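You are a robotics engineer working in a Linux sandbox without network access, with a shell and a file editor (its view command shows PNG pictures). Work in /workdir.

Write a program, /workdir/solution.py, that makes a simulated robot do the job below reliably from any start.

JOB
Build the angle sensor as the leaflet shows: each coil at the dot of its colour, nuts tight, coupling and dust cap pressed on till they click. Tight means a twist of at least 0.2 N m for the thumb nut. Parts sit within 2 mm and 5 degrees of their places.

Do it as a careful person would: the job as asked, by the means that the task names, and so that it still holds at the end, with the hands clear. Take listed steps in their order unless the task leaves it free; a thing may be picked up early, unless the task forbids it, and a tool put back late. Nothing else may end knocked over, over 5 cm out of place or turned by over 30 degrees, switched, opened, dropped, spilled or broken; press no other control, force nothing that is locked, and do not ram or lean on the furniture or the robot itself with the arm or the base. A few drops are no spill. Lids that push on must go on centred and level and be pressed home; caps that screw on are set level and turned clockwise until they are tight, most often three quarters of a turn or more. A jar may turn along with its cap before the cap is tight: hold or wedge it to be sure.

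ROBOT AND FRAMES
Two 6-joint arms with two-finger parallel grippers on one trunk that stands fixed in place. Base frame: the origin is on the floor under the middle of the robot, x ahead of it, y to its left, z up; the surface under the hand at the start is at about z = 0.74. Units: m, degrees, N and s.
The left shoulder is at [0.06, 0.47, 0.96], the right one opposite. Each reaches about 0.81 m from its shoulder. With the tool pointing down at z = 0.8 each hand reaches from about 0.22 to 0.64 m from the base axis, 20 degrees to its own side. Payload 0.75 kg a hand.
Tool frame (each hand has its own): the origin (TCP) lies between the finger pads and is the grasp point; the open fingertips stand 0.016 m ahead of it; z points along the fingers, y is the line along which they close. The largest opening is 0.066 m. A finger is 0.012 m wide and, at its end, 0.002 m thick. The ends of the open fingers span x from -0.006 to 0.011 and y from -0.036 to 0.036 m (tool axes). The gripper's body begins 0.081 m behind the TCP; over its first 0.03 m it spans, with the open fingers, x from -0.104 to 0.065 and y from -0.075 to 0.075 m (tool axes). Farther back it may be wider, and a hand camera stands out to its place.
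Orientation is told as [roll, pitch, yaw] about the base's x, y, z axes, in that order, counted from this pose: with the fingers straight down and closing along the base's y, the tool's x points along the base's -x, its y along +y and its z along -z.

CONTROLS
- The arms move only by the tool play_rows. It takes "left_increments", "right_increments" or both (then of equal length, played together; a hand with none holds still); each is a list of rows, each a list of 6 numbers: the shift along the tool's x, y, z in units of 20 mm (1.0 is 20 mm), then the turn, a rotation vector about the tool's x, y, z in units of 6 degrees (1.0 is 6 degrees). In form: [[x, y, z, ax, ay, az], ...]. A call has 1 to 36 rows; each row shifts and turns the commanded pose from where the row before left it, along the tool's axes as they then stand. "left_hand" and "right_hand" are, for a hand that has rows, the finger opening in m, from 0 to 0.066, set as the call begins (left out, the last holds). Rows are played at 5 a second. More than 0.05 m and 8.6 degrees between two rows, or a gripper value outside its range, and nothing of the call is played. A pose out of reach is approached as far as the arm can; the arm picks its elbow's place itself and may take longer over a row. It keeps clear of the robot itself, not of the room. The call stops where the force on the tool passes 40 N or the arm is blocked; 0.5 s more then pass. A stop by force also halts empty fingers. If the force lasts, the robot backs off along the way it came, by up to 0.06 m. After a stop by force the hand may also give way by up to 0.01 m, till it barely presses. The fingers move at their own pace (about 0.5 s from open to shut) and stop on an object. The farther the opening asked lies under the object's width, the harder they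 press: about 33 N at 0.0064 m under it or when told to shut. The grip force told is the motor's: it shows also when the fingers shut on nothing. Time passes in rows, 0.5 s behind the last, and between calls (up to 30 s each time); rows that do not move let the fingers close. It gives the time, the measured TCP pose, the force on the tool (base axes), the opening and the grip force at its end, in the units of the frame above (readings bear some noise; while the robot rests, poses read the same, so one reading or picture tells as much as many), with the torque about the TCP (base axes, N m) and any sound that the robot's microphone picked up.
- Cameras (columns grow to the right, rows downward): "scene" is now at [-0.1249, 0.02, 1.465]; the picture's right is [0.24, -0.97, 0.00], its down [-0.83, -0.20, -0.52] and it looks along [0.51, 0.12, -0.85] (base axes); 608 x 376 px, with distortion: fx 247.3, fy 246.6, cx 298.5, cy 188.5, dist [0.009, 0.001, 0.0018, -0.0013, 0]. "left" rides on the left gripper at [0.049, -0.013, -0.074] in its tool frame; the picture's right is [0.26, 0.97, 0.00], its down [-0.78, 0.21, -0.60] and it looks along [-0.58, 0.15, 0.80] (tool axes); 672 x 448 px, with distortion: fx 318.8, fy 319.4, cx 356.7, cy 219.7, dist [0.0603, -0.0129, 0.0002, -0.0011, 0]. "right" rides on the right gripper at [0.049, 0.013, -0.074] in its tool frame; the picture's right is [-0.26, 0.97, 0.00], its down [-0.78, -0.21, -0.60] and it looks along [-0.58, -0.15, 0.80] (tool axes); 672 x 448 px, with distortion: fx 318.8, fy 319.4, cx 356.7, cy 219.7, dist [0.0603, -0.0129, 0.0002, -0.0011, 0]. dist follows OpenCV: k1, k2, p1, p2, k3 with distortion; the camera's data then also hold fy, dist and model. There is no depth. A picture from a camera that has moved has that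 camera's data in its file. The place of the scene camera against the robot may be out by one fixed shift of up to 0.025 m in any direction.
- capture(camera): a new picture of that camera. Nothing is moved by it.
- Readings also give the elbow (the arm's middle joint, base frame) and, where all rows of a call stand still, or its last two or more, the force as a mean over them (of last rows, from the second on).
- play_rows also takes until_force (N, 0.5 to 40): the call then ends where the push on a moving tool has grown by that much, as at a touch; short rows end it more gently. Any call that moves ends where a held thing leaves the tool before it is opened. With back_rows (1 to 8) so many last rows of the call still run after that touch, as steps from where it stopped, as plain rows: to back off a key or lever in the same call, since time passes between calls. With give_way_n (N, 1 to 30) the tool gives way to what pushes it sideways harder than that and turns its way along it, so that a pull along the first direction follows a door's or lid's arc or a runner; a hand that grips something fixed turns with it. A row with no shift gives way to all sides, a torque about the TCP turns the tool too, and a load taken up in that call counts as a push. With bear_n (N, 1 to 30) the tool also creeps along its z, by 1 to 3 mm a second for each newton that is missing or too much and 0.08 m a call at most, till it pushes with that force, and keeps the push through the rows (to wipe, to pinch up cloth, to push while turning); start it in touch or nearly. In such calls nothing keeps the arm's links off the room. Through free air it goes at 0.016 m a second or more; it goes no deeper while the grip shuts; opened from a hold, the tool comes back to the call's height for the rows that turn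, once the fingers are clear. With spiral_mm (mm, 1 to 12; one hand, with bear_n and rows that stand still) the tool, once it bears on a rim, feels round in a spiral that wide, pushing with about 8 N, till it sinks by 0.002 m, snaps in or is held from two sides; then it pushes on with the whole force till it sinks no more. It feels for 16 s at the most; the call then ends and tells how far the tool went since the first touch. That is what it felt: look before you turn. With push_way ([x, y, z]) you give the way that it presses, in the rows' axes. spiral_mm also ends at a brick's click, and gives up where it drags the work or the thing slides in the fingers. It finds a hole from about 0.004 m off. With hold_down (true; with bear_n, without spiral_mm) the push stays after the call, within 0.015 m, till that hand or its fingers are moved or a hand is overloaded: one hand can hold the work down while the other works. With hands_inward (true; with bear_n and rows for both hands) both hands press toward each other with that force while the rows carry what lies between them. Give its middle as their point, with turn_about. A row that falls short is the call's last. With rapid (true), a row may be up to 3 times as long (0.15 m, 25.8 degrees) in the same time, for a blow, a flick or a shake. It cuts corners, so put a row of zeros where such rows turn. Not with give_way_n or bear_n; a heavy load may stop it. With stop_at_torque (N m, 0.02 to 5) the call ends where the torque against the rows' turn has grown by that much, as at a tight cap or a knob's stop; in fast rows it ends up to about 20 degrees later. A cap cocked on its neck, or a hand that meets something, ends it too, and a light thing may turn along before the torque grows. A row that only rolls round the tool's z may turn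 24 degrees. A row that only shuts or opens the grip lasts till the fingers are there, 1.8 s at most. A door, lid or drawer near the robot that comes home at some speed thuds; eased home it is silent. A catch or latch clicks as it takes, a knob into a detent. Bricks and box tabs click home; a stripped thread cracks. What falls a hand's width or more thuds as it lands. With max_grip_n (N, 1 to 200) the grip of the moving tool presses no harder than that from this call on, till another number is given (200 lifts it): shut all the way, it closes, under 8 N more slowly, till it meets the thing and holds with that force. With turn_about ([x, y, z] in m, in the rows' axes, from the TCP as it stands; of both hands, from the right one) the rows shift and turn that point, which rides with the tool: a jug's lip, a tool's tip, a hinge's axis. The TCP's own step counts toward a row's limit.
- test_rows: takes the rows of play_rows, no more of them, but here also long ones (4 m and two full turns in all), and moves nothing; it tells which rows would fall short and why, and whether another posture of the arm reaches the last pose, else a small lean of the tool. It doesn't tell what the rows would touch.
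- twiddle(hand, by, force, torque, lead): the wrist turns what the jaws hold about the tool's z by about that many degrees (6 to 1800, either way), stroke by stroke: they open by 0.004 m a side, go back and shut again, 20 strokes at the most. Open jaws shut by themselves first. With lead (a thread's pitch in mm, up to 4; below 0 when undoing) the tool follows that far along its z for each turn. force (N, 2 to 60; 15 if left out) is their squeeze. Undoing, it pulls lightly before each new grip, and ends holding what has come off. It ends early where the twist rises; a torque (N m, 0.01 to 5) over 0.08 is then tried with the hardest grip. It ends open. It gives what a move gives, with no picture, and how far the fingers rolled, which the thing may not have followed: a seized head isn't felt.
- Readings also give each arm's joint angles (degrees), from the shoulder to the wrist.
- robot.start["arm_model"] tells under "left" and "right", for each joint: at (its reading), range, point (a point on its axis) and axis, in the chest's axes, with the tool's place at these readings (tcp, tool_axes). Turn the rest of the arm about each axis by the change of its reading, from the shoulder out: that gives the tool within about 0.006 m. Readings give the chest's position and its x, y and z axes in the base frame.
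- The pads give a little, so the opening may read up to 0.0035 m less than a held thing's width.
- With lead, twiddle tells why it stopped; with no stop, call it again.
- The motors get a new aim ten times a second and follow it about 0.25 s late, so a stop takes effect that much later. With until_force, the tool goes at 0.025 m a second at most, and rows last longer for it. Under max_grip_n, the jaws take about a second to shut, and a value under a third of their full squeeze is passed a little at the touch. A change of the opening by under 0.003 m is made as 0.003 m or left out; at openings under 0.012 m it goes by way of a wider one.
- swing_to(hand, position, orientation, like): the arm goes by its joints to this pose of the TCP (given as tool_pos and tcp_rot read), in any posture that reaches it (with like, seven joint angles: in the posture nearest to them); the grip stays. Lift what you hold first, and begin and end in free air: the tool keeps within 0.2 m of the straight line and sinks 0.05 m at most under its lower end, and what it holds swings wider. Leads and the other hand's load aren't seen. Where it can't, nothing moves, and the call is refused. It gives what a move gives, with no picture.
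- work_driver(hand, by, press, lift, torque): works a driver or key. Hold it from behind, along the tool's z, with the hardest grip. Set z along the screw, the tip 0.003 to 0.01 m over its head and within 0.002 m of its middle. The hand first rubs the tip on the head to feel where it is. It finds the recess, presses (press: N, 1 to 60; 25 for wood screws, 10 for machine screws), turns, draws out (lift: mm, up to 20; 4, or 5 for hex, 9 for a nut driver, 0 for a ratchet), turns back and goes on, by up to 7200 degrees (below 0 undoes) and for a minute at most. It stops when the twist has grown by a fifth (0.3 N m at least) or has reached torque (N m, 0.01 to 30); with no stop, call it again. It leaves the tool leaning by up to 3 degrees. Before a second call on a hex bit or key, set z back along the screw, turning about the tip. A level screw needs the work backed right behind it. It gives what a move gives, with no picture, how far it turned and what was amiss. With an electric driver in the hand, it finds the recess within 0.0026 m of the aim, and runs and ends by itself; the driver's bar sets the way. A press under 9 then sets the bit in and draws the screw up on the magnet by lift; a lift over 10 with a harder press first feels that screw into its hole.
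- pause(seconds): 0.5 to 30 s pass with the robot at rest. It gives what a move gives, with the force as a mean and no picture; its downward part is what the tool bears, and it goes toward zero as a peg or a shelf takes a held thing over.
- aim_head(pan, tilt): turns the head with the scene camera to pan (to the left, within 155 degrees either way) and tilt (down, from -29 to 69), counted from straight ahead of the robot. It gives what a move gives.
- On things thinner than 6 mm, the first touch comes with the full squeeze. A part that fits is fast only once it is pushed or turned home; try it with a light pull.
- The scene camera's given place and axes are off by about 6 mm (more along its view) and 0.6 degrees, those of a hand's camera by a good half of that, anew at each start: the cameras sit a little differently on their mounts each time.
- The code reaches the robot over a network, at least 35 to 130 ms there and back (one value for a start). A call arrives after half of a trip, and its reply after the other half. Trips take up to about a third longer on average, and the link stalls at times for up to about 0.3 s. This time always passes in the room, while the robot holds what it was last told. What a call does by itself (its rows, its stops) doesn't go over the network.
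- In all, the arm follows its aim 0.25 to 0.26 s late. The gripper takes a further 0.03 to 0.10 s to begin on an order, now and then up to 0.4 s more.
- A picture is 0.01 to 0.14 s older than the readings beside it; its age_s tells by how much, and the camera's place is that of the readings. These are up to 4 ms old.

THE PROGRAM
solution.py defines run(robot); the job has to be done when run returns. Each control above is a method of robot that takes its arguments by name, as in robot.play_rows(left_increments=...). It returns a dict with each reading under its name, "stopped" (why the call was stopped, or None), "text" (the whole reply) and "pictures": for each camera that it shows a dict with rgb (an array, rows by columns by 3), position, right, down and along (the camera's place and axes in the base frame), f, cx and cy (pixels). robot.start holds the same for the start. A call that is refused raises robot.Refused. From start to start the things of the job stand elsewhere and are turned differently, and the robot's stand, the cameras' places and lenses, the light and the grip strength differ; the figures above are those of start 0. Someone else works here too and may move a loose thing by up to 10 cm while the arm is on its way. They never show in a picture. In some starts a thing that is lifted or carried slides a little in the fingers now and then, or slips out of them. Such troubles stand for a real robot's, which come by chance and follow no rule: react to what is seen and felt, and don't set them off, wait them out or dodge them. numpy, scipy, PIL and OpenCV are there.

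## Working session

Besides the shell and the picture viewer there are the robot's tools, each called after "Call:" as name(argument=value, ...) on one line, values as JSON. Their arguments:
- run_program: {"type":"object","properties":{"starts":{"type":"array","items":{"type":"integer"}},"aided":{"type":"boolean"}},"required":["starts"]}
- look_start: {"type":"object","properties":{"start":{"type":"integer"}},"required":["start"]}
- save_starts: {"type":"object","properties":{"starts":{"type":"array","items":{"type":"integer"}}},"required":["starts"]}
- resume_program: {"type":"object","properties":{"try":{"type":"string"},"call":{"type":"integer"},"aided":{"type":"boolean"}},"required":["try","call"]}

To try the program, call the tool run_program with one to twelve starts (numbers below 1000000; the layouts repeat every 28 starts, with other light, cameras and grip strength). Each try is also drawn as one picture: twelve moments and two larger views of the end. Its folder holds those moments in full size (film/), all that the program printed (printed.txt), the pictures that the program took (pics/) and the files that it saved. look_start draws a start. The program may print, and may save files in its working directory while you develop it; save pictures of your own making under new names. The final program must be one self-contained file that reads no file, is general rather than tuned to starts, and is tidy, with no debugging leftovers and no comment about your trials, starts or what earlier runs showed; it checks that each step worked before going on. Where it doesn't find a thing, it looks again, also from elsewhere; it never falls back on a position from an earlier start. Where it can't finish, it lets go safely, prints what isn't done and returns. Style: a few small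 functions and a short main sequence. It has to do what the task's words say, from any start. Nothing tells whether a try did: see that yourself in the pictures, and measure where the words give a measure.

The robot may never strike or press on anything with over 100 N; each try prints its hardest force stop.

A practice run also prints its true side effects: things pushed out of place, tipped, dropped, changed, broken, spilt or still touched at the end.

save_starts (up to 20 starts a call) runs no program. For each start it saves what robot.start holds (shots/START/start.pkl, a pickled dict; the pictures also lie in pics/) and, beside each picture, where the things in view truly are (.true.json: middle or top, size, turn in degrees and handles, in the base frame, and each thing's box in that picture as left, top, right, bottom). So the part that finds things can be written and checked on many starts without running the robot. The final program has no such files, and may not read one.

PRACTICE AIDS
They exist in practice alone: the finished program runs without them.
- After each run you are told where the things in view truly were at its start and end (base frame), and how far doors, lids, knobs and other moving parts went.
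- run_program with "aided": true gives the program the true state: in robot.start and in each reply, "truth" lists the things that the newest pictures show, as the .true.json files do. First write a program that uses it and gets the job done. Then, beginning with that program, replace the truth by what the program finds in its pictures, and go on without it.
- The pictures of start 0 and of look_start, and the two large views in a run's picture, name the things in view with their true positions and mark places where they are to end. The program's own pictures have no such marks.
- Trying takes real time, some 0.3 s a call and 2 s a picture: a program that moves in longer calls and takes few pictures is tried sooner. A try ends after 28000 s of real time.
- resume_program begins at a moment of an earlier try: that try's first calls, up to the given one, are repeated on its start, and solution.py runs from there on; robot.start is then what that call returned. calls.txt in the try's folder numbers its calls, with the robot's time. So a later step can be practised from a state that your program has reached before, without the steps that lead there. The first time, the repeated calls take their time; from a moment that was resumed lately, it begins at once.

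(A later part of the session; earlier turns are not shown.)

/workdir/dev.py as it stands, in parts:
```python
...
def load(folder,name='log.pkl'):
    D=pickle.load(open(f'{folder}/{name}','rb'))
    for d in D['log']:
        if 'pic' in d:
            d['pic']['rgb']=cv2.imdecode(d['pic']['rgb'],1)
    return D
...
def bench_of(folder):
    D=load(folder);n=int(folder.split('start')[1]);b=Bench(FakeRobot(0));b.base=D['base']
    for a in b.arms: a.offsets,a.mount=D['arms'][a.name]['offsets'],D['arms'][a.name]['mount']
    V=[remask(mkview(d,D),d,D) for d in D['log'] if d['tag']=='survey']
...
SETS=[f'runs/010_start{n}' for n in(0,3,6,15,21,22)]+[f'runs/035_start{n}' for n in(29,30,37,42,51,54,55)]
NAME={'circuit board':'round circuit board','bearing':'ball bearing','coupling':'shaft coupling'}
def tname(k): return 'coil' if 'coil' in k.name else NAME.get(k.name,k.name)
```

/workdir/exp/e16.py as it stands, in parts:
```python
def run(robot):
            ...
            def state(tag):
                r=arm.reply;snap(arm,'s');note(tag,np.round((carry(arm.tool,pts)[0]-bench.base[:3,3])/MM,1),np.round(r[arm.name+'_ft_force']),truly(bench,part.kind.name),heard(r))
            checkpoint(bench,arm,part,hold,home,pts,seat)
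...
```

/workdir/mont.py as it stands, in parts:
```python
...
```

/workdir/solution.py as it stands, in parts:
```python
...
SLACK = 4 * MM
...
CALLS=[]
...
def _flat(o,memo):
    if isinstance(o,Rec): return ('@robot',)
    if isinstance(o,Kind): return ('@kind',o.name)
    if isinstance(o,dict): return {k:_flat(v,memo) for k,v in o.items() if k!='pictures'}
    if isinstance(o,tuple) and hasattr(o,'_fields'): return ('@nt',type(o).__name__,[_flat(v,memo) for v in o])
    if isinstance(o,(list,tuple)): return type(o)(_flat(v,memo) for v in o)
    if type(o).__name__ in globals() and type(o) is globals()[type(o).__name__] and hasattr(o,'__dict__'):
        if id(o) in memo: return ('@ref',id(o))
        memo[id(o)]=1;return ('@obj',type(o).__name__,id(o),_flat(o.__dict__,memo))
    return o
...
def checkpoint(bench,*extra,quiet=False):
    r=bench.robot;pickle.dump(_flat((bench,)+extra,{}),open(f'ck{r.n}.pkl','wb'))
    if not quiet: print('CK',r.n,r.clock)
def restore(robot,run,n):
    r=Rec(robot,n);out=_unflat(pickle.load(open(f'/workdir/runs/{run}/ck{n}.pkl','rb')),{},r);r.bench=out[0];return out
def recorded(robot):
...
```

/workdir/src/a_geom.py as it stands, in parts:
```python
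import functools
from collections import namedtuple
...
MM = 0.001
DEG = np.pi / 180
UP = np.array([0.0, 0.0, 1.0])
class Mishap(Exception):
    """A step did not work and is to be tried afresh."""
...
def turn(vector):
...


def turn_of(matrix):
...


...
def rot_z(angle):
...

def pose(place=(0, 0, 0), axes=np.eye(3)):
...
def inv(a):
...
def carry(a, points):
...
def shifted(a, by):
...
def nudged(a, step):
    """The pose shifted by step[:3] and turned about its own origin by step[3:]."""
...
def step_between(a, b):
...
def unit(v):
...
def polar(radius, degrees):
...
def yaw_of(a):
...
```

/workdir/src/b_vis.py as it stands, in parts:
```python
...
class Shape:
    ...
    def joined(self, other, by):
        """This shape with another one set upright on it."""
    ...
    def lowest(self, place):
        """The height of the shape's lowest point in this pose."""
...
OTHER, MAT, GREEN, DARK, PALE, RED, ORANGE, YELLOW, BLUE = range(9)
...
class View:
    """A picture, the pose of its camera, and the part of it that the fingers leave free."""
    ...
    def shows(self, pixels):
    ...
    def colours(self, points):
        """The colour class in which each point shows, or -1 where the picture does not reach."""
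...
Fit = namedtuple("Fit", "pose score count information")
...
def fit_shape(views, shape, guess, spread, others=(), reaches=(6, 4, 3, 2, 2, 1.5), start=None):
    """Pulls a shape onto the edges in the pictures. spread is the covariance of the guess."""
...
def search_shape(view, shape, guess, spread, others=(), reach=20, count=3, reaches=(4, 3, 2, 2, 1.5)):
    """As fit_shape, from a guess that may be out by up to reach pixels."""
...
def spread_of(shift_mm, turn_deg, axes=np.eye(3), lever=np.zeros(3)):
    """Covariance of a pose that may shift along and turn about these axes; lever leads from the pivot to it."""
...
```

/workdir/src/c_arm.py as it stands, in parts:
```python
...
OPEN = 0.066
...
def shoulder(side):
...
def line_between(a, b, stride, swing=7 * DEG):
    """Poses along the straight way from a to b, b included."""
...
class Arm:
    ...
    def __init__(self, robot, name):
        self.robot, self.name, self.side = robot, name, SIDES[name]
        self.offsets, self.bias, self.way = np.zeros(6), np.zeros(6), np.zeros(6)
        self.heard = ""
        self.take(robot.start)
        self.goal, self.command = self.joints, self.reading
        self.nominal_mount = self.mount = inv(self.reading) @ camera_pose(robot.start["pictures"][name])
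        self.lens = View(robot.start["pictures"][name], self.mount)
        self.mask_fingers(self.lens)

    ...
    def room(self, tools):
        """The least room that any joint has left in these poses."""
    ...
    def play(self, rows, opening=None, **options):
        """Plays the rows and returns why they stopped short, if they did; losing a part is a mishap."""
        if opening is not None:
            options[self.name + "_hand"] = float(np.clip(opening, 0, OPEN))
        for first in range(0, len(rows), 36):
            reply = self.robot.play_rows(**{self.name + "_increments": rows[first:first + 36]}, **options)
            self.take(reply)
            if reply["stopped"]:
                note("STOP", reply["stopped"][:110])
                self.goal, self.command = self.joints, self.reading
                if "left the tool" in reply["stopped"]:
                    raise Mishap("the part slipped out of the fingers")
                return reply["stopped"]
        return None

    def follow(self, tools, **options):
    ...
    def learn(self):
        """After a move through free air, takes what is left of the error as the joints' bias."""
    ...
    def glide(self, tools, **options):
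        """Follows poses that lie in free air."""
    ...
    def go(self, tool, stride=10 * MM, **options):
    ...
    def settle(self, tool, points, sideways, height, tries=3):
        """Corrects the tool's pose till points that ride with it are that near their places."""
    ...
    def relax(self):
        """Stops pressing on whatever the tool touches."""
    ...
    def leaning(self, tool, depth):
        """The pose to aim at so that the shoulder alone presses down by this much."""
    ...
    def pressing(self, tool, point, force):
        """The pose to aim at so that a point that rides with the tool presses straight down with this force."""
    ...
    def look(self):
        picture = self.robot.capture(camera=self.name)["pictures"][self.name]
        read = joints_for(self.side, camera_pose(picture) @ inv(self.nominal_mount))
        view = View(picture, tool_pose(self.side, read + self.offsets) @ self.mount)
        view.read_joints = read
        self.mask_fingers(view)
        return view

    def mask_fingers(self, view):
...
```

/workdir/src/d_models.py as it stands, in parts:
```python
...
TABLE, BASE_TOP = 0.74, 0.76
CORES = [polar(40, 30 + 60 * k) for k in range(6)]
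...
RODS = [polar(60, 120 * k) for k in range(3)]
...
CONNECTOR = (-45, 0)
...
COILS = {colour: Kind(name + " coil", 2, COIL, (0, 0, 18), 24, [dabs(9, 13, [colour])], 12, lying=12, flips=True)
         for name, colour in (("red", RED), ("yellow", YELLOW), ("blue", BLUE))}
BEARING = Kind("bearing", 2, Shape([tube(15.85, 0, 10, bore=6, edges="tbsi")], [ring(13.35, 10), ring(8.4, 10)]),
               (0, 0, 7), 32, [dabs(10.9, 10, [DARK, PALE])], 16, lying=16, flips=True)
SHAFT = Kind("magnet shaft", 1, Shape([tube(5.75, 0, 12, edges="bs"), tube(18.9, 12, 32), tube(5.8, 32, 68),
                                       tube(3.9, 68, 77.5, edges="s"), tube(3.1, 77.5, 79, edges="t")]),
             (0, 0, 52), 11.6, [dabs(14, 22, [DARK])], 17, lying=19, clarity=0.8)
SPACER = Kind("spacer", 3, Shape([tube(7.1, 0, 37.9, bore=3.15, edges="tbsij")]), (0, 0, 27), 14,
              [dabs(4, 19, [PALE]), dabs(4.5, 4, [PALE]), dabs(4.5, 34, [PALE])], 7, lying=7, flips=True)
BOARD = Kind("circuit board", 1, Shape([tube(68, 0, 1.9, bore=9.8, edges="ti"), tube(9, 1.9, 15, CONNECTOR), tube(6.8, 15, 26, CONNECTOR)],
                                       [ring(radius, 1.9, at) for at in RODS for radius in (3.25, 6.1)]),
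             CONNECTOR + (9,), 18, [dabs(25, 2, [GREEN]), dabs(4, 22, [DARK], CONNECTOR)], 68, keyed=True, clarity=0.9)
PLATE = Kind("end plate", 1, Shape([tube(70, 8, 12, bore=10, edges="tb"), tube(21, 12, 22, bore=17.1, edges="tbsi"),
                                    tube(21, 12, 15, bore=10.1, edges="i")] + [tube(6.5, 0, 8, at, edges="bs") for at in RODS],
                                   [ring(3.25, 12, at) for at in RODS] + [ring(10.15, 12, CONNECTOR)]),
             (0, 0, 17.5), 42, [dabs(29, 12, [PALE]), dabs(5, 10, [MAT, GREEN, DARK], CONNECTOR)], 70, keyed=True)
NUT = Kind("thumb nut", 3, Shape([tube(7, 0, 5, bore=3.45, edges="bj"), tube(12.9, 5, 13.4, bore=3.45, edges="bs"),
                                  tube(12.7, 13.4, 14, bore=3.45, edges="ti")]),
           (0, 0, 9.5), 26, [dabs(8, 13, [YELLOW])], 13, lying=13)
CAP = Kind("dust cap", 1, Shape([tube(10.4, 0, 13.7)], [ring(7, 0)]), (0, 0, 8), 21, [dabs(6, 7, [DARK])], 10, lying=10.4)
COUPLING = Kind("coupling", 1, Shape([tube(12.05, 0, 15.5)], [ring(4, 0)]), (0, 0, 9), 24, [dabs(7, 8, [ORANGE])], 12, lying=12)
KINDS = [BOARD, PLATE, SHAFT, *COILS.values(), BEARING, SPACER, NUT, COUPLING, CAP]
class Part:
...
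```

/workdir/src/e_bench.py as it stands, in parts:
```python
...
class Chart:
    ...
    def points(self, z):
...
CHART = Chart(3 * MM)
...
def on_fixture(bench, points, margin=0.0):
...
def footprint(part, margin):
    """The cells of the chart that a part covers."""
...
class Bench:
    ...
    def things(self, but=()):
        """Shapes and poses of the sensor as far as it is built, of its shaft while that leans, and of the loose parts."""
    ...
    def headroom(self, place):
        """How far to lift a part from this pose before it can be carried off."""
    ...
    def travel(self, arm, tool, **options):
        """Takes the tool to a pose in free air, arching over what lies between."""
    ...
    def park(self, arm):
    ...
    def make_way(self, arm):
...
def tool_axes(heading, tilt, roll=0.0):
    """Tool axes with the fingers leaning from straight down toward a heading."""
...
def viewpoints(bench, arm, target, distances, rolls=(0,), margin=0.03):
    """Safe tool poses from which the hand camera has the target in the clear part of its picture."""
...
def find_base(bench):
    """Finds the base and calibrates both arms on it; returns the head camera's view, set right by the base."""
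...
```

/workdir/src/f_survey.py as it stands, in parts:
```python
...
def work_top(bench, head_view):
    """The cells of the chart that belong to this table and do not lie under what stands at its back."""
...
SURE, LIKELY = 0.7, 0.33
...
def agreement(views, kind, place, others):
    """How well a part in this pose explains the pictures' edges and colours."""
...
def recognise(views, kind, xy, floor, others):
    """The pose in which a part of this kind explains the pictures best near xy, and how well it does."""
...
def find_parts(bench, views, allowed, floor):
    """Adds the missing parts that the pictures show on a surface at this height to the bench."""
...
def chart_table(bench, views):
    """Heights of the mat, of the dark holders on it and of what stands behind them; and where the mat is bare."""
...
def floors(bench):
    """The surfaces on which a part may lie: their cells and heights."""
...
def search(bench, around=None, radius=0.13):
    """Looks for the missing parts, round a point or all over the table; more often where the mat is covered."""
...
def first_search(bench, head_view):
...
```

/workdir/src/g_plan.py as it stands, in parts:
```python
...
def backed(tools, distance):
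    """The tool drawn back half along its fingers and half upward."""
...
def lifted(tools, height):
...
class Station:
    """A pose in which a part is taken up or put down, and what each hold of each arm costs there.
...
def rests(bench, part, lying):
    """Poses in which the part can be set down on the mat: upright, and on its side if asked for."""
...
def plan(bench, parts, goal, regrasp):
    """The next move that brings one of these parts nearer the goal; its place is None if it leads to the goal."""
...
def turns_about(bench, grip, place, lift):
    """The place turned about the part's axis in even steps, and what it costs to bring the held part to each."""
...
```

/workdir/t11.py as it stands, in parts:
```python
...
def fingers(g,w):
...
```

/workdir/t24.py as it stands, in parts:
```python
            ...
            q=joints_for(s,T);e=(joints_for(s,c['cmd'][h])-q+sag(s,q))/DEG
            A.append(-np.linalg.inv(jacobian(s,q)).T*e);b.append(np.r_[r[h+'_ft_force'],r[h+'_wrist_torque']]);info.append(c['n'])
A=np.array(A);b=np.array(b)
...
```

```bash
cd /workdir && cat > src/h_hand.py <<'E'


# ---------------------------------------------------------------- taking parts up and setting them down

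class Grip:
    """A part in a hand; hold is the tool's pose in the part's frame."""

    def __init__(self, arm, part, hold):
        self.arm, self.part, self.hold = arm, part, hold

    def on_tool(self, points):
        return carry(inv(self.hold), points)

    def look(self, others=()):
        """Sees how the part truly sits; it swivels most easily about the line between the fingers."""
        view = self.arm.look()
        tool, kind = view.camera @ inv(self.arm.mount), self.part.kind
        guess = tool @ inv(self.hold)
        pivot = carry(guess, kind.grip)
        spread = spread_of([2, 0.6, 2], [1.5, 6, 2], tool[:3, :3], guess[:3, 3] - pivot)
        best = Fit(guess, 0.0, 0, None)
        for swivel in (0, 12, -12, 25, -25, 45, -45):
            start = pose(pivot, turn(tool[:3, 1] * swivel * DEG)) @ pose(-pivot) @ guess
            fit = search_shape(view, kind.shape, start, spread, others, reach=18, reaches=(8, 6, 4, 3, 2, 2, 1.5))
            best = fit if fit.score > best.score + 0.05 * (swivel != 0) else best
            if best.score > 0.6 * kind.clarity:
                break
        log("held", view, self.arm, fit=best, kind=kind.name)
        note_fit("held", best, inv(self.hold), inv(tool) @ best.pose)
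        if best.score < 0.3:
            raise Mishap("the %s does not show between the fingers" % kind.name)
        self.hold, self.part.pose = inv(best.pose) @ tool, best.pose
        return view


def close_look(bench, view, part):
    """The pose of a loose part as a near picture shows it, or None if it is not there."""
    kind, others = part.kind, bench.things([part])
    lever = part.pose[:3, 3] - part.middle
    place = search_shape(view, kind.shape, part.pose, spread_of([3, 3, 2], [4, 4, 5], lever=lever), others, 16, 3, (6, 4, 3, 2, 2, 1.5)).pose
    score = agreement([view], kind, place, others)
    if score < SURE:
        floor = TABLE if not on_fixture(bench, part.middle) else kind.shape.lowest(part.pose)
        score, place = max((score + 0.05, place), recognise([view], kind, part.middle[:2], floor, others), key=lambda f: f[0])
    log("loose", view, None, fit=Fit(place, score, 0, None), kind=kind.name)
    note_fit("loose", Fit(place, score, 0, None), part.pose, place)
    if score < 0.45:
        return None
    if place[2, 2] > np.cos(3 * DEG) and abs(place[2, 3] - TABLE) < 2.5 * MM:
        upright = pose(np.r_[place[:2, 3], TABLE], rot_z(yaw_of(place)))
        place = fit_shape([view], kind.shape, upright, spread_of([2, 2, 0.2], [0.3, 0.3, 3]), others, (4, 3, 2, 1.5)).pose
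    return place


def approach(bench, move):
    """Brings the open hand near the part and looks at it; tells whether it lies as was thought."""
    part, arm = move.part, move.arm
    bench.make_way(arm)
    bench.travel(arm, backed(part.pose @ move.hold, 0.05), opening=OPEN)
    place = close_look(bench, arm.look(), part)
    if place is None:
        bench.parts.remove(part)
        bench.doubted.append((part.kind, part.middle))
        search(bench, part.middle)
        return False
    change = step_between(part.pose @ move.hold, place @ move.hold)
    part.pose = place
    return np.linalg.norm(change[:3]) < 5 * MM and np.linalg.norm(change[3:]) < 7 * DEG


def mark_obstacle(bench, arm, clear_of):
    """Notes that something stands under the fingertips."""
    for way in (1, -1):
        tip = carry(arm.tool, [0.004, way * (arm.width / 2 + 0.002), 0.015])
        cells = (np.linalg.norm(CHART.xy - tip[:2], axis=-1) < 0.005) & ~footprint(clear_of, 0.001)
        bench.relief[cells] = np.maximum(bench.relief[cells], tip[2])


def take(bench, move):
    """Picks the part up and looks how it sits between the fingers."""
    part, arm, kind = move.part, move.arm, move.part.kind
    tool, pinch = part.pose @ move.hold, carry(inv(move.hold), [kind.grip])
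    arm.go(backed(tool, 0.02), opening=kind.width + 2 * SLACK, max_grip_n=60)
    arm.settle(backed(tool, 0.02), pinch, 1.2 * MM, 2 * MM)
    if arm.move(tool, 5 * MM) or np.linalg.norm(carry(arm.tool, pinch) - carry(tool, pinch)) > 4 * MM:
        mark_obstacle(bench, arm, part)
        raise Mishap("something is in the way of the fingers")
    arm.learn()
    arm.settle(tool, pinch, 1.0 * MM, 0.8 * MM, 2)
    arm.grip(0)
    note("gripped", arm.width / MM, (carry(arm.tool, pinch) - carry(tool, pinch))[0] / MM)
    if abs(arm.width + MM - kind.width) > 3 * MM:
        arm.grip(kind.width + 2 * SLACK)
        raise Mishap("the fingers did not close on the " + kind.name)
    held = inv(arm.tool) @ part.pose
    bench.grip = Grip(arm, part, inv(shifted(held, carry(held, kind.grip) * [0, -1, 0])))
    bench.parts.remove(part)
    arm.go(lifted(tool, bench.headroom(part.pose)))
    bench.grip.look()
    return bench.grip


def release(bench, grip):
    """Opens the hand without disturbing the part, and backs off."""
    arm, here = grip.arm, grip.arm.tool
    grip.part.pose = here @ inv(grip.hold)
    arm.relax()
    arm.grip(grip.part.kind.width + 2 * SLACK)
    bench.grip = None
    bench.parts.append(grip.part)
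    arm.go(backed(here, 0.05))


def set_down(bench, grip, places):
    """Puts the held part on the mat, in the first of these poses that is easy, or else in the easiest."""
    arm, best = grip.arm, (AWKWARD, None)
    for place in places:
        turns, costs = turns_about(bench, grip, place, LIFT)
        best = min(best, (costs.min(), turns[costs.argmin()]), key=lambda option: option[0])
        if best[0] < 3:
            break
    place = best[1]
    if place is None:
        raise Mishap("there is no place to put the %s down" % grip.part.kind.name)
    bench.travel(arm, lifted(place @ grip.hold, LIFT))
    grip.look()
    tool, middle = place @ grip.hold, grip.on_tool([grip.part.shape.middle])
    arm.go(lifted(tool, 6 * MM))
    arm.settle(lifted(tool, 6 * MM), middle, 2 * MM, 1 * MM)
    arm.follow([lifted(tool, 3 * MM), tool, arm.leaning(tool, 1.5 * MM), arm.leaning(tool, 2.5 * MM)])
    release(bench, grip)
    grip.part.pose = place


def fetch(bench, kind, goal):
    """Gets a part of this kind into a hand with a hold that suits the goal, regrasping on the mat as needed."""
    regrasp = REGRASP
    for _ in range(12):
        parts = [part for part in bench.parts if part.kind is kind]
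        move = plan(bench, parts, goal(Part(kind, np.eye(4))), regrasp) if parts else None
        if move is None:
            bench.parts = [part for part in bench.parts if part.kind is not kind]
            search(bench)
        elif approach(bench, move):
            grip = take(bench, move)
            if move.place is None:
                return grip
            set_down(bench, grip, itertools.chain([move.place], rests(bench, move.part, move.place[2, 2] < 0.7)))
            regrasp += 0.5
    raise Mishap("no %s was found that can be taken" % kind.name)


def recover(bench):
    """Gets the hands clear after a mishap; what is still held is put aside and what fell is looked for."""
    grip, spot = bench.grip, bench.grip and bench.grip.arm.tool[:3, 3]
    for arm in bench.arms:
        if arm.tool[2, 3] < BASE_TOP + 0.13:
            arm.relax()
            arm.bias[:] = 0
            rising = [lifted(arm.tool, height) for height in np.arange(0.01, BASE_TOP + 0.14 - arm.tool[2, 3], 0.01)]
            arm.glide([tool for tool in rising if arm.room(tool) > -2 * DEG] or [arm.tool])
    if grip and grip.arm.width > 0.3 * grip.part.kind.width:
        set_down(bench, grip, rests(bench, grip.part, True))
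    elif grip:
        bench.grip = None
        bench.doubted.append((grip.part.kind, spot))
        search(bench, spot)
E
sed -i 's/^import functools/import functools\nimport itertools/' src/a_geom.py
cat > src/i_build.py <<'E'


# ---------------------------------------------------------------- fitting parts to the sensor

GOLDEN_ANGLE = 137.5


class Seat:
    """A part's place in the sensor (mm). The part meets what guides it at gate above that place, and the
    fingers can take it down to short above it."""

    def __init__(self, kind, at, height, gate, method, short=0.0):
        self.kind, self.pose, self.gate, self.method, self.short = kind, pose(np.r_[at, height] * MM), gate * MM, method, short * MM
        self.holes = np.array([hole + (0,) for hole in (RODS if kind.keyed else [(0, 0)])]) * MM


def search_offset(count):
    """The next point of a widening spiral, along and across the line of sight; depth is seen less well."""
    return np.array(polar(0.6 * MM * np.sqrt(max(count - 2, 0)), GOLDEN_ANGLE * count)) * [1.5, 0.9]


def sensor_in(bench, view, others):
    """The sensor's pose as this picture has it, which takes out what the calibration leaves."""
    fit = fit_shape([view], bench.sensor, bench.base, spread_of(0.8, 0.15), others, reaches=(4, 3, 2, 1.5))
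    log("sensor", view, None, fit=fit)
    note_fit("sensor", fit, bench.base, fit.pose)
    return fit.pose


def shaft_tip(bench):
    return carry(bench.shaft.pose, SHAFT.height * UP)


def sight_shaft(bench, arm):
    """Looks from above how the shaft leans in its one bearing."""
    tools = viewpoints(bench, arm, bench.base[:3, 3] + 0.05 * UP, (0.16, 0.2), margin=0.02)
    if len(tools):
        bench.travel(arm, tools[np.argmax(unit((tools @ arm.mount)[:, :3, 3] - bench.base[:3, 3])[:, 2])], opening=OPEN)
        view = arm.look()
        base = sensor_in(bench, view, [(SHAFT.shape, bench.shaft.pose)])
        upright = base @ pose(MM * UP)
        leans = [(0, 0)] + [polar(lean * DEG, heading) for lean in (3.5, 6.5) for heading in range(0, 360, 30)]
        fits = [fit_shape([view], SHAFT.shape, upright, spread_of([0.7, 0.7, 1], [5, 5, 0.1]), [(bench.sensor, base)],
                          start=nudged(upright, np.r_[0, 0, 0, lean, 0])) for lean in leans]
        best = max(fits, key=lambda fit: fit.score)
        log("lean", view, arm, fit=best, kind=SHAFT.name)
        note_fit("lean", best, upright, best.pose)
        bench.shaft.pose = bench.base @ inv(base) @ best.pose


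class Fitting:
    """A held part on its way into its seat."""

    def __init__(self, bench, grip, seat):
        self.bench, self.grip, self.arm, self.seat = bench, grip, grip.arm, seat
        self.headroom = bench.headroom(bench.base @ seat.pose)
        self.turns, self.costs = turns_about(bench, grip, lifted(bench.base @ seat.pose, seat.short), self.headroom)
        if self.costs.min() > 2 * AWKWARD:
            raise Mishap("the %s sits too far askew in the fingers" % seat.kind.name)
        self.choose_turn(self.costs.argmin())

    def choose_turn(self, index):
        self.place = lifted(inv(self.bench.base) @ self.turns[index], -self.seat.short)
        self.home, self.holes = self.bench.base @ self.place @ self.grip.hold, self.grip.on_tool(self.seat.holes)

    def aim(self):
        """Looks at the part and the sensor together and sets home, the tool's pose with the part in its seat."""
        view = self.grip.look(self.bench.things())
        base = sensor_in(self.bench, view, [(self.grip.part.shape, self.grip.part.pose)])
        self.home, self.holes = base @ self.place @ self.grip.hold, self.grip.on_tool(self.seat.holes)
        self.sight = unit((self.home[:3, 3] - view.camera[:3, 3]) * [1, 1, 0])
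        note_truth(self.bench, self.grip, base)
        if self.arm.room(self.home) < -2 * DEG:
            raise Mishap("the %s has turned too far in the fingers" % self.seat.kind.name)

    def come_over(self, aside=np.zeros(3)):
        self.bench.travel(self.arm, shifted(self.home, aside + self.headroom * UP))

    def miss(self):
        """From the holes' places in the seat to where they are now."""
        return carry(self.arm.tool, self.holes) - carry(self.home, self.holes)

    def height(self):
        return self.miss()[:, 2].mean()

    def hover(self, height, aside=np.zeros(3)):
        """Rises or sinks to this height over the seat, aims afresh, and comes to rest there."""
        self.arm.goal = self.arm.joints
        self.arm.go(shifted(self.home, aside + (height + 2 * MM) * UP), 6 * MM)
        self.aim()
        self.arm.go(shifted(self.home, aside + height * UP), 3 * MM)
        self.arm.settle(shifted(self.home, aside + height * UP), self.holes, 1.2 * MM, 1.2 * MM, 2)

    def peck(self, height, offset, rise=5 * MM * UP, force=5, wiggle=1.3 * MM):
        """Sets the part down at this height, shifted and turned by offset, and rubs it round a little.
        Returns how it is shifted and turned in the end."""
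        arm, centre = self.arm, carry(self.home, self.holes).mean(0)

        def at(step):
            return pose(centre + np.r_[step[:2], height], rot_z(step[2])) @ pose(-centre) @ self.home

        def bearing_on(tool, share=1.0):
            return arm.leaning(arm.pressing(tool, self.holes.mean(0), share * force / 2), share * min(force, 5) / 2 * MM)

        touch, twist = at(offset), DEG * self.seat.kind.keyed
        path = [shifted(touch, rise)] * 2 + [shifted(touch, rise * [1, 1, 0.5]), touch, bearing_on(touch, 0.5), bearing_on(touch)]
        rubs = [bearing_on(at(offset + np.r_[polar(wiggle, a), twist * np.sin(1.5 * a * DEG)])) for a in range(0, 451, 90) if wiggle]
        arm.goal = arm.joints
        arm.follow(path + rubs + path[-1:])
        return np.r_[self.miss().mean(0)[:2], turn_of(arm.tool[:3, :3] @ self.home[:3, :3].T)[2] * self.seat.kind.keyed]

    def feel_in(self, gate, depth=2.5 * MM, aside=np.zeros(3), force=5, fresh=True):
        """Pecks at the guide's mouth in a widening pattern till the part sinks in by depth."""
        trim = np.zeros(3)
        for count in range(30):
            if count % 6 == 0 and (count or fresh):
                self.hover(gate + 5 * MM, aside)
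                trim /= 2
            along, across = search_offset(count)
            wanted = along * self.sight + across * np.cross(UP, self.sight)
            wanted[2] = 0.15 * DEG * np.sqrt(count) * np.sin(2.0 * count) * self.seat.kind.keyed
            got = self.peck(gate, wanted + trim, 5 * MM * UP + aside, force)
            note_peck(self, count, got, gate)
            if self.height() < gate - depth:
                centre = carry(self.home, self.holes).mean(0)
                self.home = pose(centre + np.r_[got[:2], 0], rot_z(got[2])) @ pose(-centre) @ self.home
                return
            trim = np.clip(trim + 0.4 * (wanted - got), -3 * np.array([MM, MM, DEG]), 3 * np.array([MM, MM, DEG]))
        raise Mishap("the %s does not go in" % self.seat.kind.name)

    def lower(self):
        """Takes the part down along its guide, shaking it where it sticks."""
        arm = self.arm
        for attempt in range(6):
            before, arm.goal = self.height(), arm.joints
            end = lifted(self.home, max(before - 0.012, 0) if attempt or before < 0.02 else before / 2 - 0.005)
            path = line_between(arm.tool, end, 3 * MM) + [arm.leaning(end, 3 * MM)]
            if attempt:
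                path = [shifted(tool, np.r_[polar(1.2 * MM, 90 * k), 0]) for k, tool in enumerate(path + path[-1:] * 3)] + path[-1:]
            arm.follow(path)
            note("lower", self.miss().mean(0) / MM)
            if self.height() < 1.5 * MM or attempt and self.height() > before - 0.7 * MM:
                break

    def bear_down(self, forces, done):
        """Presses the held part down ever harder till done says so."""
        for force in forces:
            stopped = self.arm.follow([self.arm.pressing(lifted(self.home, self.height()), self.holes[0], force)] * 3)
            note("bear", force, self.miss()[0] / MM, self.arm.heard)
            if stopped or done():
                break

    def on_guide(self):
        """Whether the picture shows the part upright and in line with its seat."""
        self.aim()
        off = inv(self.home @ inv(self.grip.hold)) @ self.grip.part.pose
        return off[2, 2] > np.cos(9 * DEG) and np.linalg.norm(off[:2, 3]) < 4 * MM


def press_from_above(bench, arm, seat, axes, opening):
    """Presses a part home with the tips of the open fingers."""
    axes = tool_axes(np.arctan2(-axes[0, 1], axes[1, 1]), np.arcsin(axes[2, 0] * -1))[0]
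    tip = np.array([4 + 5 * np.clip(-axes[2, 0] / 0.06, -1, 1), 0, 15.6]) * MM
    top = carry(bench.base @ seat.pose, seat.kind.height * UP)
    tool, over = pose(top - axes @ tip, axes), seat.gate + 4 * MM
    arm.go(lifted(tool, over + 0.01), opening=opening)
    arm.go(lifted(tool, over))
    arm.settle(lifted(tool, over), [tip], 0.7 * MM, 1.5 * MM)
    height = seat.short
    arm.move(lifted(tool, height), 2 * MM)
    for force in (4, 8, 12, 16, 20, 24, 28, 28):
        before, height = height, (carry(arm.tool, tip) - top)[2]
        note("press", force, (carry(arm.tool, tip) - top) / MM, arm.heard)
        if force > 16 and height < 0.5 * MM and height > before - 0.3 * MM:
            break
        if arm.move(arm.pressing(lifted(tool, height), tip, force), 3 * MM):
            break
    arm.goal = arm.joints
    arm.move(lifted(tool, over))
    arm.go(backed(tool, 0.05))


def in_seat(bench, arm, part, seat):
    """Looks whether a part that was let go sits in its seat; if not, its pose is what the picture shows."""
    arm.grip(OPEN)
    view, shape = arm.look(), part.shape
    base = sensor_in(bench, view, [(shape, part.pose)])
    others, home = [(bench.sensor, base)], base @ seat.pose
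    lean = 5 if part.kind is SHAFT else 0.5
    tilts = [np.r_[0, 0, 0, polar(tilt * DEG, heading), 0] for tilt, heading in [(0, 0)] + [(5, a) for a in range(0, 360, 60)]]
    seated = max((fit_shape([view], shape, home, spread_of([0.5, 0.5, 0.3], [lean, lean, 0.3]), others, (4, 3, 2, 1.5), nudged(home, tilt))
                  for tilt in tilts[:1 if lean < 1 else None]), key=lambda fit: fit.score)
    starts = [nudged(home, tilt) for tilt in tilts] + [lifted(home, z) for z in np.arange(0.004, seat.gate + 0.002, 0.004)] + [part.pose]
    free = max((fit_shape([view], shape, start, spread_of([0.7, 0.7, 3], [5, 5, 0.5]), others, (5, 3, 2, 1.5)) for start in starts),
               key=lambda fit: fit.score * min(1, fit.count / (0.6 * seated.count + 1)))
    log("seated", view, arm, fit=seated, free=tuple(free), kind=part.kind.name)
    note_seated(bench, part, seated, free, home)
    good = [fit for fit in (seated, free) if fit.score > max(0.4 * part.kind.clarity, 0.9 * free.score)
            and abs(fit.pose[2, 3] - home[2, 3]) < 1.4 * MM and fit.pose[2, 2] > np.cos((3.5 + 1.5 * lean) * DEG)]
    part.pose = bench.base @ inv(base) @ (good + [free])[0].pose
    return bool(good)


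def slide_on(bench, grip, seat):
    """Fits a part that slides freely once it has found its guide."""
    fitting, gate, aside = Fitting(bench, grip, seat), seat.gate, np.zeros(3)
    if seat.kind.keyed:
        aside = pass_over_shaft(fitting)
    else:
        fitting.come_over()
    for _ in range(4):
        fitting.feel_in(gate, aside=aside)
        fitting.lower()
        if fitting.height() > seat.gate - 4.5 * MM:
            gate = fitting.height()
        elif fitting.on_guide():
            release(bench, grip)
            return in_seat(bench, grip.arm, grip.part, seat)
    raise Mishap("the %s does not slide on" % seat.kind.name)


def pass_over_shaft(fitting):
    """Takes the middle hole over the leaning shaft; returns how far aside the part must keep above its gate."""
    bench, arm = fitting.bench, fitting.arm
    lean = shaft_tip(bench) - carry(bench.base, fitting.seat.pose[:3, 3])
    tip, aside = lean[2] - fitting.seat.kind.shape.tubes[0, 2], lean * [1, 1, 0]
    fitting.come_over(aside)
    fitting.hover(lean[2] + 5 * MM, aside)
    if tip - 13 * MM > fitting.seat.gate + 5 * MM:
        arm.go(shifted(fitting.home, 0.8 * aside + (tip - 14 * MM) * UP), 3 * MM)
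        return np.zeros(3)
    arm.go(shifted(fitting.home, 0.8 * aside + (fitting.seat.gate + 7 * MM) * UP), 3 * MM)
    return 0.45 * aside


def press_into_base(bench, grip, seat):
    """Starts the first bearing in its seat and presses it home."""
    fitting = Fitting(bench, grip, seat)
    fitting.come_over()
    fitting.hover(seat.gate + 5 * MM)
    fitting.peck(seat.gate, np.r_[4.5 * MM * fitting.home[:2, 1], 0], wiggle=0)
    note("rim", fitting.height() / MM)
    fitting.feel_in(fitting.height(), 1.0 * MM, fresh=False)
    return finish_pressing(fitting, 0.02)


def press_over_shaft(bench, grip, seat):
    """Takes the second bearing over the shaft's tip and shoulder into the hub and presses it home."""
    fitting = Fitting(bench, grip, seat)
    lean = shaft_tip(bench) - carry(bench.base, seat.pose[:3, 3])
    fitting.come_over(lean * [1, 1, 0])
    fitting.home = shifted(fitting.home, lean * [1, 1, 0])
    fitting.feel_in(lean[2], aside=lean * [1, 1, 0])
    fitting.arm.goal = fitting.arm.joints
    fitting.arm.move(lifted(fitting.home, 0.018), 3 * MM)
    fitting.aim()
    for force in (5, 5, 8, 8, 12, 12, 16, 16, 20, 20, 25):
        fitting.peck(min(fitting.height(), 0.013), np.zeros(3), 2 * MM * UP, force)
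        note("shoulder", force, fitting.miss()[0] / MM)
        if fitting.height() < 0.0075:
            break
    return finish_pressing(fitting, 0.02)


def finish_pressing(fitting, opening):
    bench, arm, seat = fitting.bench, fitting.arm, fitting.seat
    release(bench, fitting.grip)
    for _ in range(2):
        press_from_above(bench, arm, seat, fitting.home[:3, :3], opening)
        if in_seat(bench, arm, fitting.grip.part, seat):
            return True
    return False


def click_on(bench, grip, seat):
    """Presses a part onto its plug till it clicks."""
    fitting, arm = Fitting(bench, grip, seat), grip.arm
    fitting.come_over()
    arm.heard, gate = "", seat.gate
    for _ in range(4):
        fitting.feel_in(gate, 2 * MM)
        gate = min(gate, fitting.height() + 0.5 * MM)
        fitting.bear_down((5, 10, 15, 20, 24, 28), lambda: "snap" in arm.heard or "click" in arm.heard)
        if "snap" in arm.heard or "click" in arm.heard or fitting.height() < 0:
            release(bench, grip)
            return in_seat(bench, arm, grip.part, seat)
    raise Mishap("the %s does not click" % seat.kind.name)


# ---------------------------------------------------------------- the thumb nuts

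PITCH = 1 * MM


def longest_arc(costs):
    """The last index and the length of the longest run of easy turns."""
    easy = np.tile(costs < costs.min() + 2, 2)
    runs = np.array([len(list(itertools.takewhile(bool, easy[:end + 1][::-1][:len(costs) // 2]))) for end in range(len(costs), len(easy))])
    merit = [run - 0.5 * np.take(costs, range(end - run + 1, end + 1), mode="wrap").max(initial=0) for end, run in enumerate(runs)]
    end = int(np.argmax(merit))
    return end, (runs[end] - 1) * 2 * np.pi / len(costs)


def turned(fitting, angle, height, offset=np.zeros(2)):
    """The tool's pose with the nut turned clockwise by angle from home."""
    centre = carry(fitting.home, fitting.holes[0])
    return pose(centre + np.r_[offset, height], rot_z(-angle)) @ pose(-centre) @ fitting.home


def stroke(fitting, arc, height, force, offset=np.zeros(2), **options):
    """Turns the nut clockwise, following its pitch; returns how far, and whether the twist stopped it."""
    arm, angles = fitting.arm, np.linspace(0, arc, int(arc / (7.5 * DEG)) + 2)
    path = [turned(fitting, a, max(height - PITCH * a / (2 * np.pi), 0), offset) for a in angles]
    stopped = arm.follow([arm.pressing(tool, fitting.holes[0], force) for tool in path], **options)
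    done = -turn_of(arm.tool[:3, :3] @ path[len(path) // 2][:3, :3].T)[2] + angles[len(path) // 2]
    note_stroke(fitting, done, stopped)
    return done, bool(stopped)


def start_thread(fitting, arc):
    """Sets the nut on its rod and turns it till a light pull no longer lifts it."""
    arm, gate = fitting.arm, fitting.seat.gate
    for count in range(10):
        fitting.hover(gate + 5 * MM)
        along, across = search_offset(count and 2 * count + 2)
        wanted, trim = along * fitting.sight + across * np.cross(UP, fitting.sight), np.zeros(3)
        for _ in range(4):
            got = fitting.peck(gate, wanted + trim, force=3, wiggle=0)
            note_peck(fitting, count, got, gate)
            if np.linalg.norm(got - wanted) < 0.5 * MM:
                break
            trim += 0.6 * (wanted - got)
        done, _ = stroke(fitting, arc, fitting.height(), 4, (wanted + trim)[:2])
        before, arm.goal = fitting.height(), arm.joints
        arm.follow([lifted(arm.tool, z * MM) for z in (2, 4, 6, 6)])
        note("pull", (fitting.height() - before) / MM)
        if fitting.height() < before + 3 * MM:
            arm.relax()
            return done
        arm.glide([turned(fitting, a, gate + 7 * MM) for a in np.linspace(done, 0, int(arc / (7.5 * DEG)) + 2)])
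    raise Mishap("the nut does not take the thread")


def screw_on(bench, grip, seat):
    """Starts a nut on its rod and turns it, stroke by stroke, till it is tight."""
    fitting, arm = Fitting(bench, grip, seat), grip.arm
    first, arc = longest_arc(fitting.costs)
    note("arc", arc / DEG)
    fitting.choose_turn(first)
    fitting.come_over()
    total = done = start_thread(fitting, arc)
    stops = 0
    while stops < 2 and total < 9 * 2 * np.pi:
        height = max(seat.gate - PITCH * total / (2 * np.pi), 0)
        arm.relax()
        arm.grip(NUT.width + 2 * SLACK)
        arm.glide([turned(fitting, a, height) for a in np.linspace(done, -2 * DEG, int(done / (7.5 * DEG)) + 2)] + [turned(fitting, 0, height)])
        arm.settle(turned(fitting, 0, height), fitting.holes, 1 * MM, 0.8 * MM, 2)
        arm.grip(0)
        if abs(arm.width + MM - NUT.width) > 3 * MM:
            raise Mishap("the nut came off its rod")
        done, stopped = stroke(fitting, arc, height, 0, stop_at_torque=0.3)
        total, stops = total + done, stops + 1 if stopped else 0
    release(bench, grip)
    return in_seat(bench, arm, grip.part, seat) and stops == 2


# ---------------------------------------------------------------- the job

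def seats(bench):
    """The seats in the leaflet's order; within a step, the hardest to reach comes first."""
    def far_first(step):
        def distance(seat):
            return min(np.linalg.norm(carry(bench.base, seat.pose[:3, 3]) - shoulder(arm.side)) for arm in bench.arms)
        return sorted(step, key=distance, reverse=True)

    coils = [COILS[max(COILS, key=lambda colour: votes[colour])] for votes in bench.dots]
    return [Seat(BEARING, (0, 0), 0, 5.8, press_into_base, short=4.5),
            *far_first(Seat(kind, at, 0, 25, slide_on) for kind, at in zip(coils, CORES)),
            Seat(SHAFT, (0, 0), 1, 9, slide_on),
            *far_first(Seat(SPACER, at, 0, 57.4, slide_on) for at in RODS),
            Seat(BOARD, (0, 0), 38, 19.4, slide_on),
            Seat(PLATE, (0, 0), 40, 17.4, slide_on),
            Seat(BEARING, (0, 0), 56, 10, press_over_shaft, short=4.5),
            *far_first(Seat(NUT, at, 52, 5.4, screw_on) for at in RODS),
            Seat(CAP, CONNECTOR, 54, 10, click_on),
            Seat(COUPLING, (0, 0), 70, 10, click_on)]


def add_to_sensor(bench, part, seat):
    bench.parts.remove(part)
    bench.fitted.append(seat.kind)
    if seat.kind is SHAFT:
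        bench.shaft = part
        return
    bench.sensor = bench.sensor.joined(part.shape, seat.pose[:3, 3])
    if seat.method is press_over_shaft:
        bench.sensor, bench.shaft = bench.sensor.joined(SHAFT.shape, MM * UP), None


def install(bench, seat):
    """Fits one part, trying afresh after a mishap; tells whether it sits in its seat."""
    def goal(part):
        place = lifted(bench.base @ seat.pose, seat.short)
        return Station(bench, part, place, bench.headroom(place), 5, 60 * DEG * (seat.kind is NUT))

    trouble = False
    for _ in range(8):
        try:
            if trouble:
                recover(bench)
            trouble = False
            if bench.shaft and seat.kind in (BOARD, PLATE, BEARING):
                sight_shaft(bench, min(bench.arms, key=lambda arm: np.linalg.norm(arm.tool[:3, 3] - bench.base[:3, 3])))
            grip = fetch(bench, seat.kind, goal)
            if seat.method(bench, grip, seat):
                add_to_sensor(bench, grip.part, seat)
                return True
            print("The %s is not in its seat yet." % seat.kind.name)
        except Mishap as mishap:
            print("Trying again:", mishap)
            trouble = True
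    return False
E
cat > exp/lib.py <<'E'


import pickle, time, sys
DEBUG=[];CALLS=[];LINES=[];STATE=dict(robot=None,t0=time.process_time())
def log(tag,view,arm,**k):
    if not any(d.get('id')==id(view) and d['n']==STATE['robot'].n for d in DEBUG[-3:]):
        k['pic']=dict(rgb=cv2.imencode('.jpg',view.rgb,[cv2.IMWRITE_JPEG_QUALITY,98,cv2.IMWRITE_JPEG_SAMPLING_FACTOR,cv2.IMWRITE_JPEG_SAMPLING_FACTOR_444])[1],f=view.matrix[0,0],fy=view.matrix[1,1],cx=view.matrix[0,2],cy=view.matrix[1,2],dist=view.dist)
        k['free']=cv2.imencode('.png',view.free)[1]
    if k.get('fit') is not None: k['fit']=tuple(k['fit'])
    b=STATE['robot'].bench
    DEBUG.append(dict(k,tag=tag,id=id(view),n=STATE['robot'].n,camera=view.camera,read=getattr(view,'read_joints',None),h=arm and arm.name,w=arm and arm.width,fitted=len(b.fitted)))
def dump(bench,name='log.pkl'):
    pickle.dump(dict(calls=CALLS,log=DEBUG,base=bench.base,arms={a.name:dict(offsets=a.offsets,mount=a.mount,nominal=a.nominal_mount) for a in bench.arms}),open(name,'wb'))
def note(*a):
    r=STATE['robot']
    line=' '.join(str(np.round(x,1).tolist() if isinstance(x,np.ndarray) else round(float(x),2) if isinstance(x,float) else x) for x in a).replace(', ',',')
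    open('notes.txt','a').write('%d %s\n'%(r.n if r else 0,line))
UNITS=np.array([MM,MM,MM,DEG,DEG,DEG])
def note_fit(tag,fit,a,b): note(tag,float(fit.score),fit.count,step_between(a,b)/UNITS)
def note_part(part,score): note('found',part.kind.name,float(score),part.middle/MM,int(np.arccos(np.clip(part.pose[2,2],-1,1))/DEG))
def note_peck(f,count,got,gate): note(' peck',count,np.r_[got[:2]@f.sight[:2],got[:2]@np.cross(UP,f.sight)[:2]]/MM,round(got[2]/DEG,1),'dz',round((f.height()-gate)/MM,1))
def last_truth():
    t=[c['reply'].get('truth') for c in CALLS[-2:] if c['reply'].get('truth')]
    return t[-1] if t else []
TNAME={'circuit board':'round circuit board','bearing':'ball bearing','coupling':'shaft coupling'}
def true_of(bench,part,base):
    T=last_truth();h=[t for t in T if 'housing' in t['name']];name='coil' if 'coil' in part.kind.name else TNAME.get(part.kind.name,part.kind.name)
    if h: STATE['housing']=np.array(h[0]['centre'])-[0,0,.025]
    if 'housing' not in STATE: return None
    mine=part.middle-base[:3,3];c=[(np.array(t['centre'])-STATE['housing']-mine,t) for t in T if t['name']==name]
    return min(c,key=lambda c:np.linalg.norm(c[0])) if c else None
def note_truth(bench,grip,base):
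    c=true_of(bench,grip.part,base)
    if c: note('  true-mine',c[0]/MM,'tilt',c[1].get('tilt'),round(float(np.arccos(min(1,abs(grip.part.pose[2,2])))/DEG),1))
def note_seated(bench,part,seated,free,home):
    c=true_of(bench,Part(part.kind,home),bench.base)
    note('SEATED?',float(seated.score),seated.count,step_between(home,seated.pose)/UNITS,'free',float(free.score),free.count,step_between(home,free.pose)/UNITS,'true',c and c[0]/MM,c and c[1].get('tilt'))
def note_stroke(f,done,stopped):
    r=CALLS[-1]['reply'];note(' stroke',round(done/DEG),f.miss()[0]/MM,'tq',r[f.arm.name+'_wrist_torque'][2],np.array(r[f.arm.name+'_ft_force']),'STOP' if stopped else '')
class Rec:
    def __init__(s,robot,n=0): s.robot,s.start,s.Refused,s.n,s.bench,s.clock=robot,robot.start,robot.Refused,n,None,0;STATE['robot']=s
    def __getattr__(s,name):
        def call(**k):
            r=getattr(s.robot,name)(**k);s.n+=1;s.clock=r.get('clock') or s.clock
            CALLS.append(dict(n=s.n,name=name,args={a:b for a,b in k.items() if 'increments' not in a},reply={a:b for a,b in r.items() if a not in('pictures','text')}))
            return r
        return call
def _flat(o,memo):
    if isinstance(o,Rec): return ('@robot',)
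    if isinstance(o,Kind): return ('@kind',o.name)
    if isinstance(o,View): return None
    if isinstance(o,dict): return {k:_flat(v,memo) for k,v in o.items() if k!='pictures'}
    if isinstance(o,tuple) and hasattr(o,'_fields'): return ('@nt',type(o).__name__,[_flat(v,memo) for v in o])
    if isinstance(o,(list,tuple)): return type(o)(_flat(v,memo) for v in o)
    if type(o).__name__ in globals() and type(o) is globals()[type(o).__name__] and hasattr(o,'__dict__') and type(o).__module__==Part.__module__:
        if id(o) in memo: return ('@ref',id(o))
        memo[id(o)]=1;return ('@obj',type(o).__name__,id(o),_flat(o.__dict__,memo))
    return o
def _unflat(o,memo,robot):
    if isinstance(o,tuple) and o and isinstance(o[0],str) and o[0][:1]=='@':
        if o[0]=='@robot': return robot
        if o[0]=='@kind': return {k.name:k for k in KINDS}[o[1]]
        if o[0]=='@nt': return globals()[o[1]](*[_unflat(v,memo,robot) for v in o[2]])
        if o[0]=='@ref': return memo[o[1]]
        c=globals()[o[1]];x=memo[o[2]]=c.__new__(c);x.__dict__.update(_unflat(o[3],memo,robot));return x
    if isinstance(o,dict): return {k:_unflat(v,memo,robot) for k,v in o.items()}
    if isinstance(o,(list,tuple)): return type(o)(_unflat(v,memo,robot) for v in o)
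    return o
import gzip
def checkpoint(bench):
    r=bench.robot;pickle.dump(_flat(bench,{}),gzip.open(f'ck{r.n}.pkl','wb',1))
def restore(robot,run,n):
    r=Rec(robot,n);b=r.bench=_unflat(pickle.load(gzip.open(f'/workdir/runs/{run}/ck{n}.pkl','rb')),{},r)
    for a in b.arms: a.lens=View(pickle.load(open('/workdir/shots/0/start.pkl','rb'))['pictures'][a.name],a.mount);w=a.width;a.width=OPEN;a.mask_fingers(a.lens);a.width=w
    for p in b.parts+[b.shaft]:
        if p: p.shape=p.kind.shape
    return b
def recorded(robot):
    r=Rec(robot);r.bench=Bench(r);return r.bench
_print=print
def print(*a):
    note('!!',*a);STATE['said']=STATE.get('said',0)+1
    if STATE['said']<7: _print(STATE['robot'].n,len(STATE['robot'].bench.fitted),*a)
def build(bench,upto=99):
    try:
        for k,seat in enumerate(seats(bench)[:upto]):
            if k<len(bench.fitted): continue
            checkpoint(bench);note('=====',k,seat.kind.name,'t',round(bench.robot.clock),'cpu',round(time.process_time()-STATE['t0']))
            if not install(bench,seat): _print('FAILED',k,seat.kind.name);break
        checkpoint(bench)
        for a in bench.arms: bench.park(a)
    finally: dump(bench);_print('fitted',len(bench.fitted),'cpu',round(time.process_time()-STATE['t0']))
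E
cat > exp/full.py <<'E'
def run(robot):
    bench=recorded(robot)
    try: first_search(bench,find_base(bench))
    finally: dump(bench)
    build(bench)
E
cat > t42.py <<'E'
from dev import *
def note(*a): print('   ',*[np.round(x,2) if isinstance(x,(float,np.ndarray)) else x for x in a])
def note_part(*a): pass
import dev;dev.note=note;dev.note_part=note_part
for f in [SETS[int(a)] for a in sys.argv[1:]]:
    b,V,head,T,D=bench_of(f);b.top=work_top(b,head);b.mat=head.colours(CHART.points(TABLE))==MAT;b.dark=b.mat&False
    find_parts(b,V,*floors(b)[0]);chart_table(b,V);b.dots[np.arange(6),[RED,YELLOW,BLUE]*2]=1;print(f,[round(float(np.linalg.norm(b.base[:2,3]-shoulder(s)[:2])),2) for s in(-1,1)])
    for seat in seats(b):
        t0=time.time();place=lifted(b.base@seat.pose,seat.short);goal=Station(b,Part(seat.kind,np.eye(4)),place,b.headroom(place),5,60*DEG*(seat.kind is NUT))
        parts=[p for p in b.parts if p.kind is seat.kind];m=plan(b,parts,goal,REGRASP) if parts else None
        if time.time()-t0>2 or m is None: print(seat.kind.name,m and m.place is None,'%.1fs'%(time.time()-t0))
        p=m.part if m else Part(seat.kind,np.eye(4))
        if not m: b.parts.append(p)
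        p.pose=b.base@seat.pose;add_to_sensor(b,p,seat)
E
python t42.py 0 2
```

```text
runs/010_start0 [0.59, 0.59]
    route bearing 1 right 0.55 0.0 0.14 0.4159608
    route red coil 1 left 0.11 5.0 0.01 0.095566735
    route blue coil 1 left 0.74 20.0 0.17 0.5734594
    route yellow coil 1 left 0.02 0.0 0.01 0.010383032
    route yellow coil 1 left 0.76 20.0 0.18 0.57867324
    route blue coil 1 left 0.02 0.0 0.0 0.015235495
    route red coil 1 left 0.06 5.0 0.01 0.04718629
red coil True 2.2s
    route magnet shaft 1 left 1.14 30.0 0.46 0.67472714
    route spacer 1 right 0.39 15.0 0.1 0.2863821
spacer True 2.1s
    route spacer 1 left 0.04 0.0 0.01 0.022979654
    route spacer 1 left 0.34 15.0 0.11 0.23179874
    route circuit board 1 right 0.01 0.0 0.01 0.006595637
    route end plate 1 right 0.07 5.0 0.02 0.04575465
    route bearing 1 right 1.35 15.0 0.42 0.9220457
    route thumb nut 1 right 0.6 20.0 0.23 0.37155086
thumb nut True 2.8s
    route thumb nut 1 left 0.09 0.0 0.06 0.022435676
    route thumb nut 1 right 0.13 0.0 0.11 0.022438072
    route dust cap 1 right 0.05 0.0 0.03 0.020366471
    route coupling 1 right 0.16 5.0 0.09 0.069869235
runs/010_start6 [0.59, 0.73]
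    route bearing 1 left 0.43 0.0 0.09 0.33307645
    route blue coil 1 left 0.26 15.0 0.03 0.23299405
    route yellow coil 1 left 0.31 15.0 0.09 0.2192975
    route red coil 1 left 0.15 10.0 0.05 0.10339086
    route red coil 1 left 2.86 55.0 0.72 2.1371973
    route yellow coil 1 left 0.02 0.0 0.0 0.010562741
    route blue coil 1 left 0.02 0.0 0.01 0.013736771
blue coil True 2.1s
    route magnet shaft 1 left 3.58 60.0 1.08 2.504873
    route magnet shaft 1 left 3.58 60.0 1.08 2.504873
    route spacer 1 left 0.54 20.0 0.17 0.36658105
    route spacer 1 left 0.19 10.0 0.05 0.14023985
    route spacer 1 left 0.03 0.0 0.0 0.022918178
    route circuit board 1 right 1.94 40.0 0.7 1.2106801
    route end plate 2 right 5.71 10.0 0.14 0.050405826
end plate False 3.6s
    route bearing 1 left 0.78 0.0 0.26 0.5221236
    route thumb nut 1 left 0.53 20.0 0.16 0.3734576
    route thumb nut 1 left 0.21 10.0 0.09 0.11986048
    route thumb nut 1 left 0.56 10.0 0.44 0.11705435
    route dust cap 1 right 1.83 35.0 0.73 1.1022537
    route coupling 1 left 0.06 5.0 0.03 0.030407218
```

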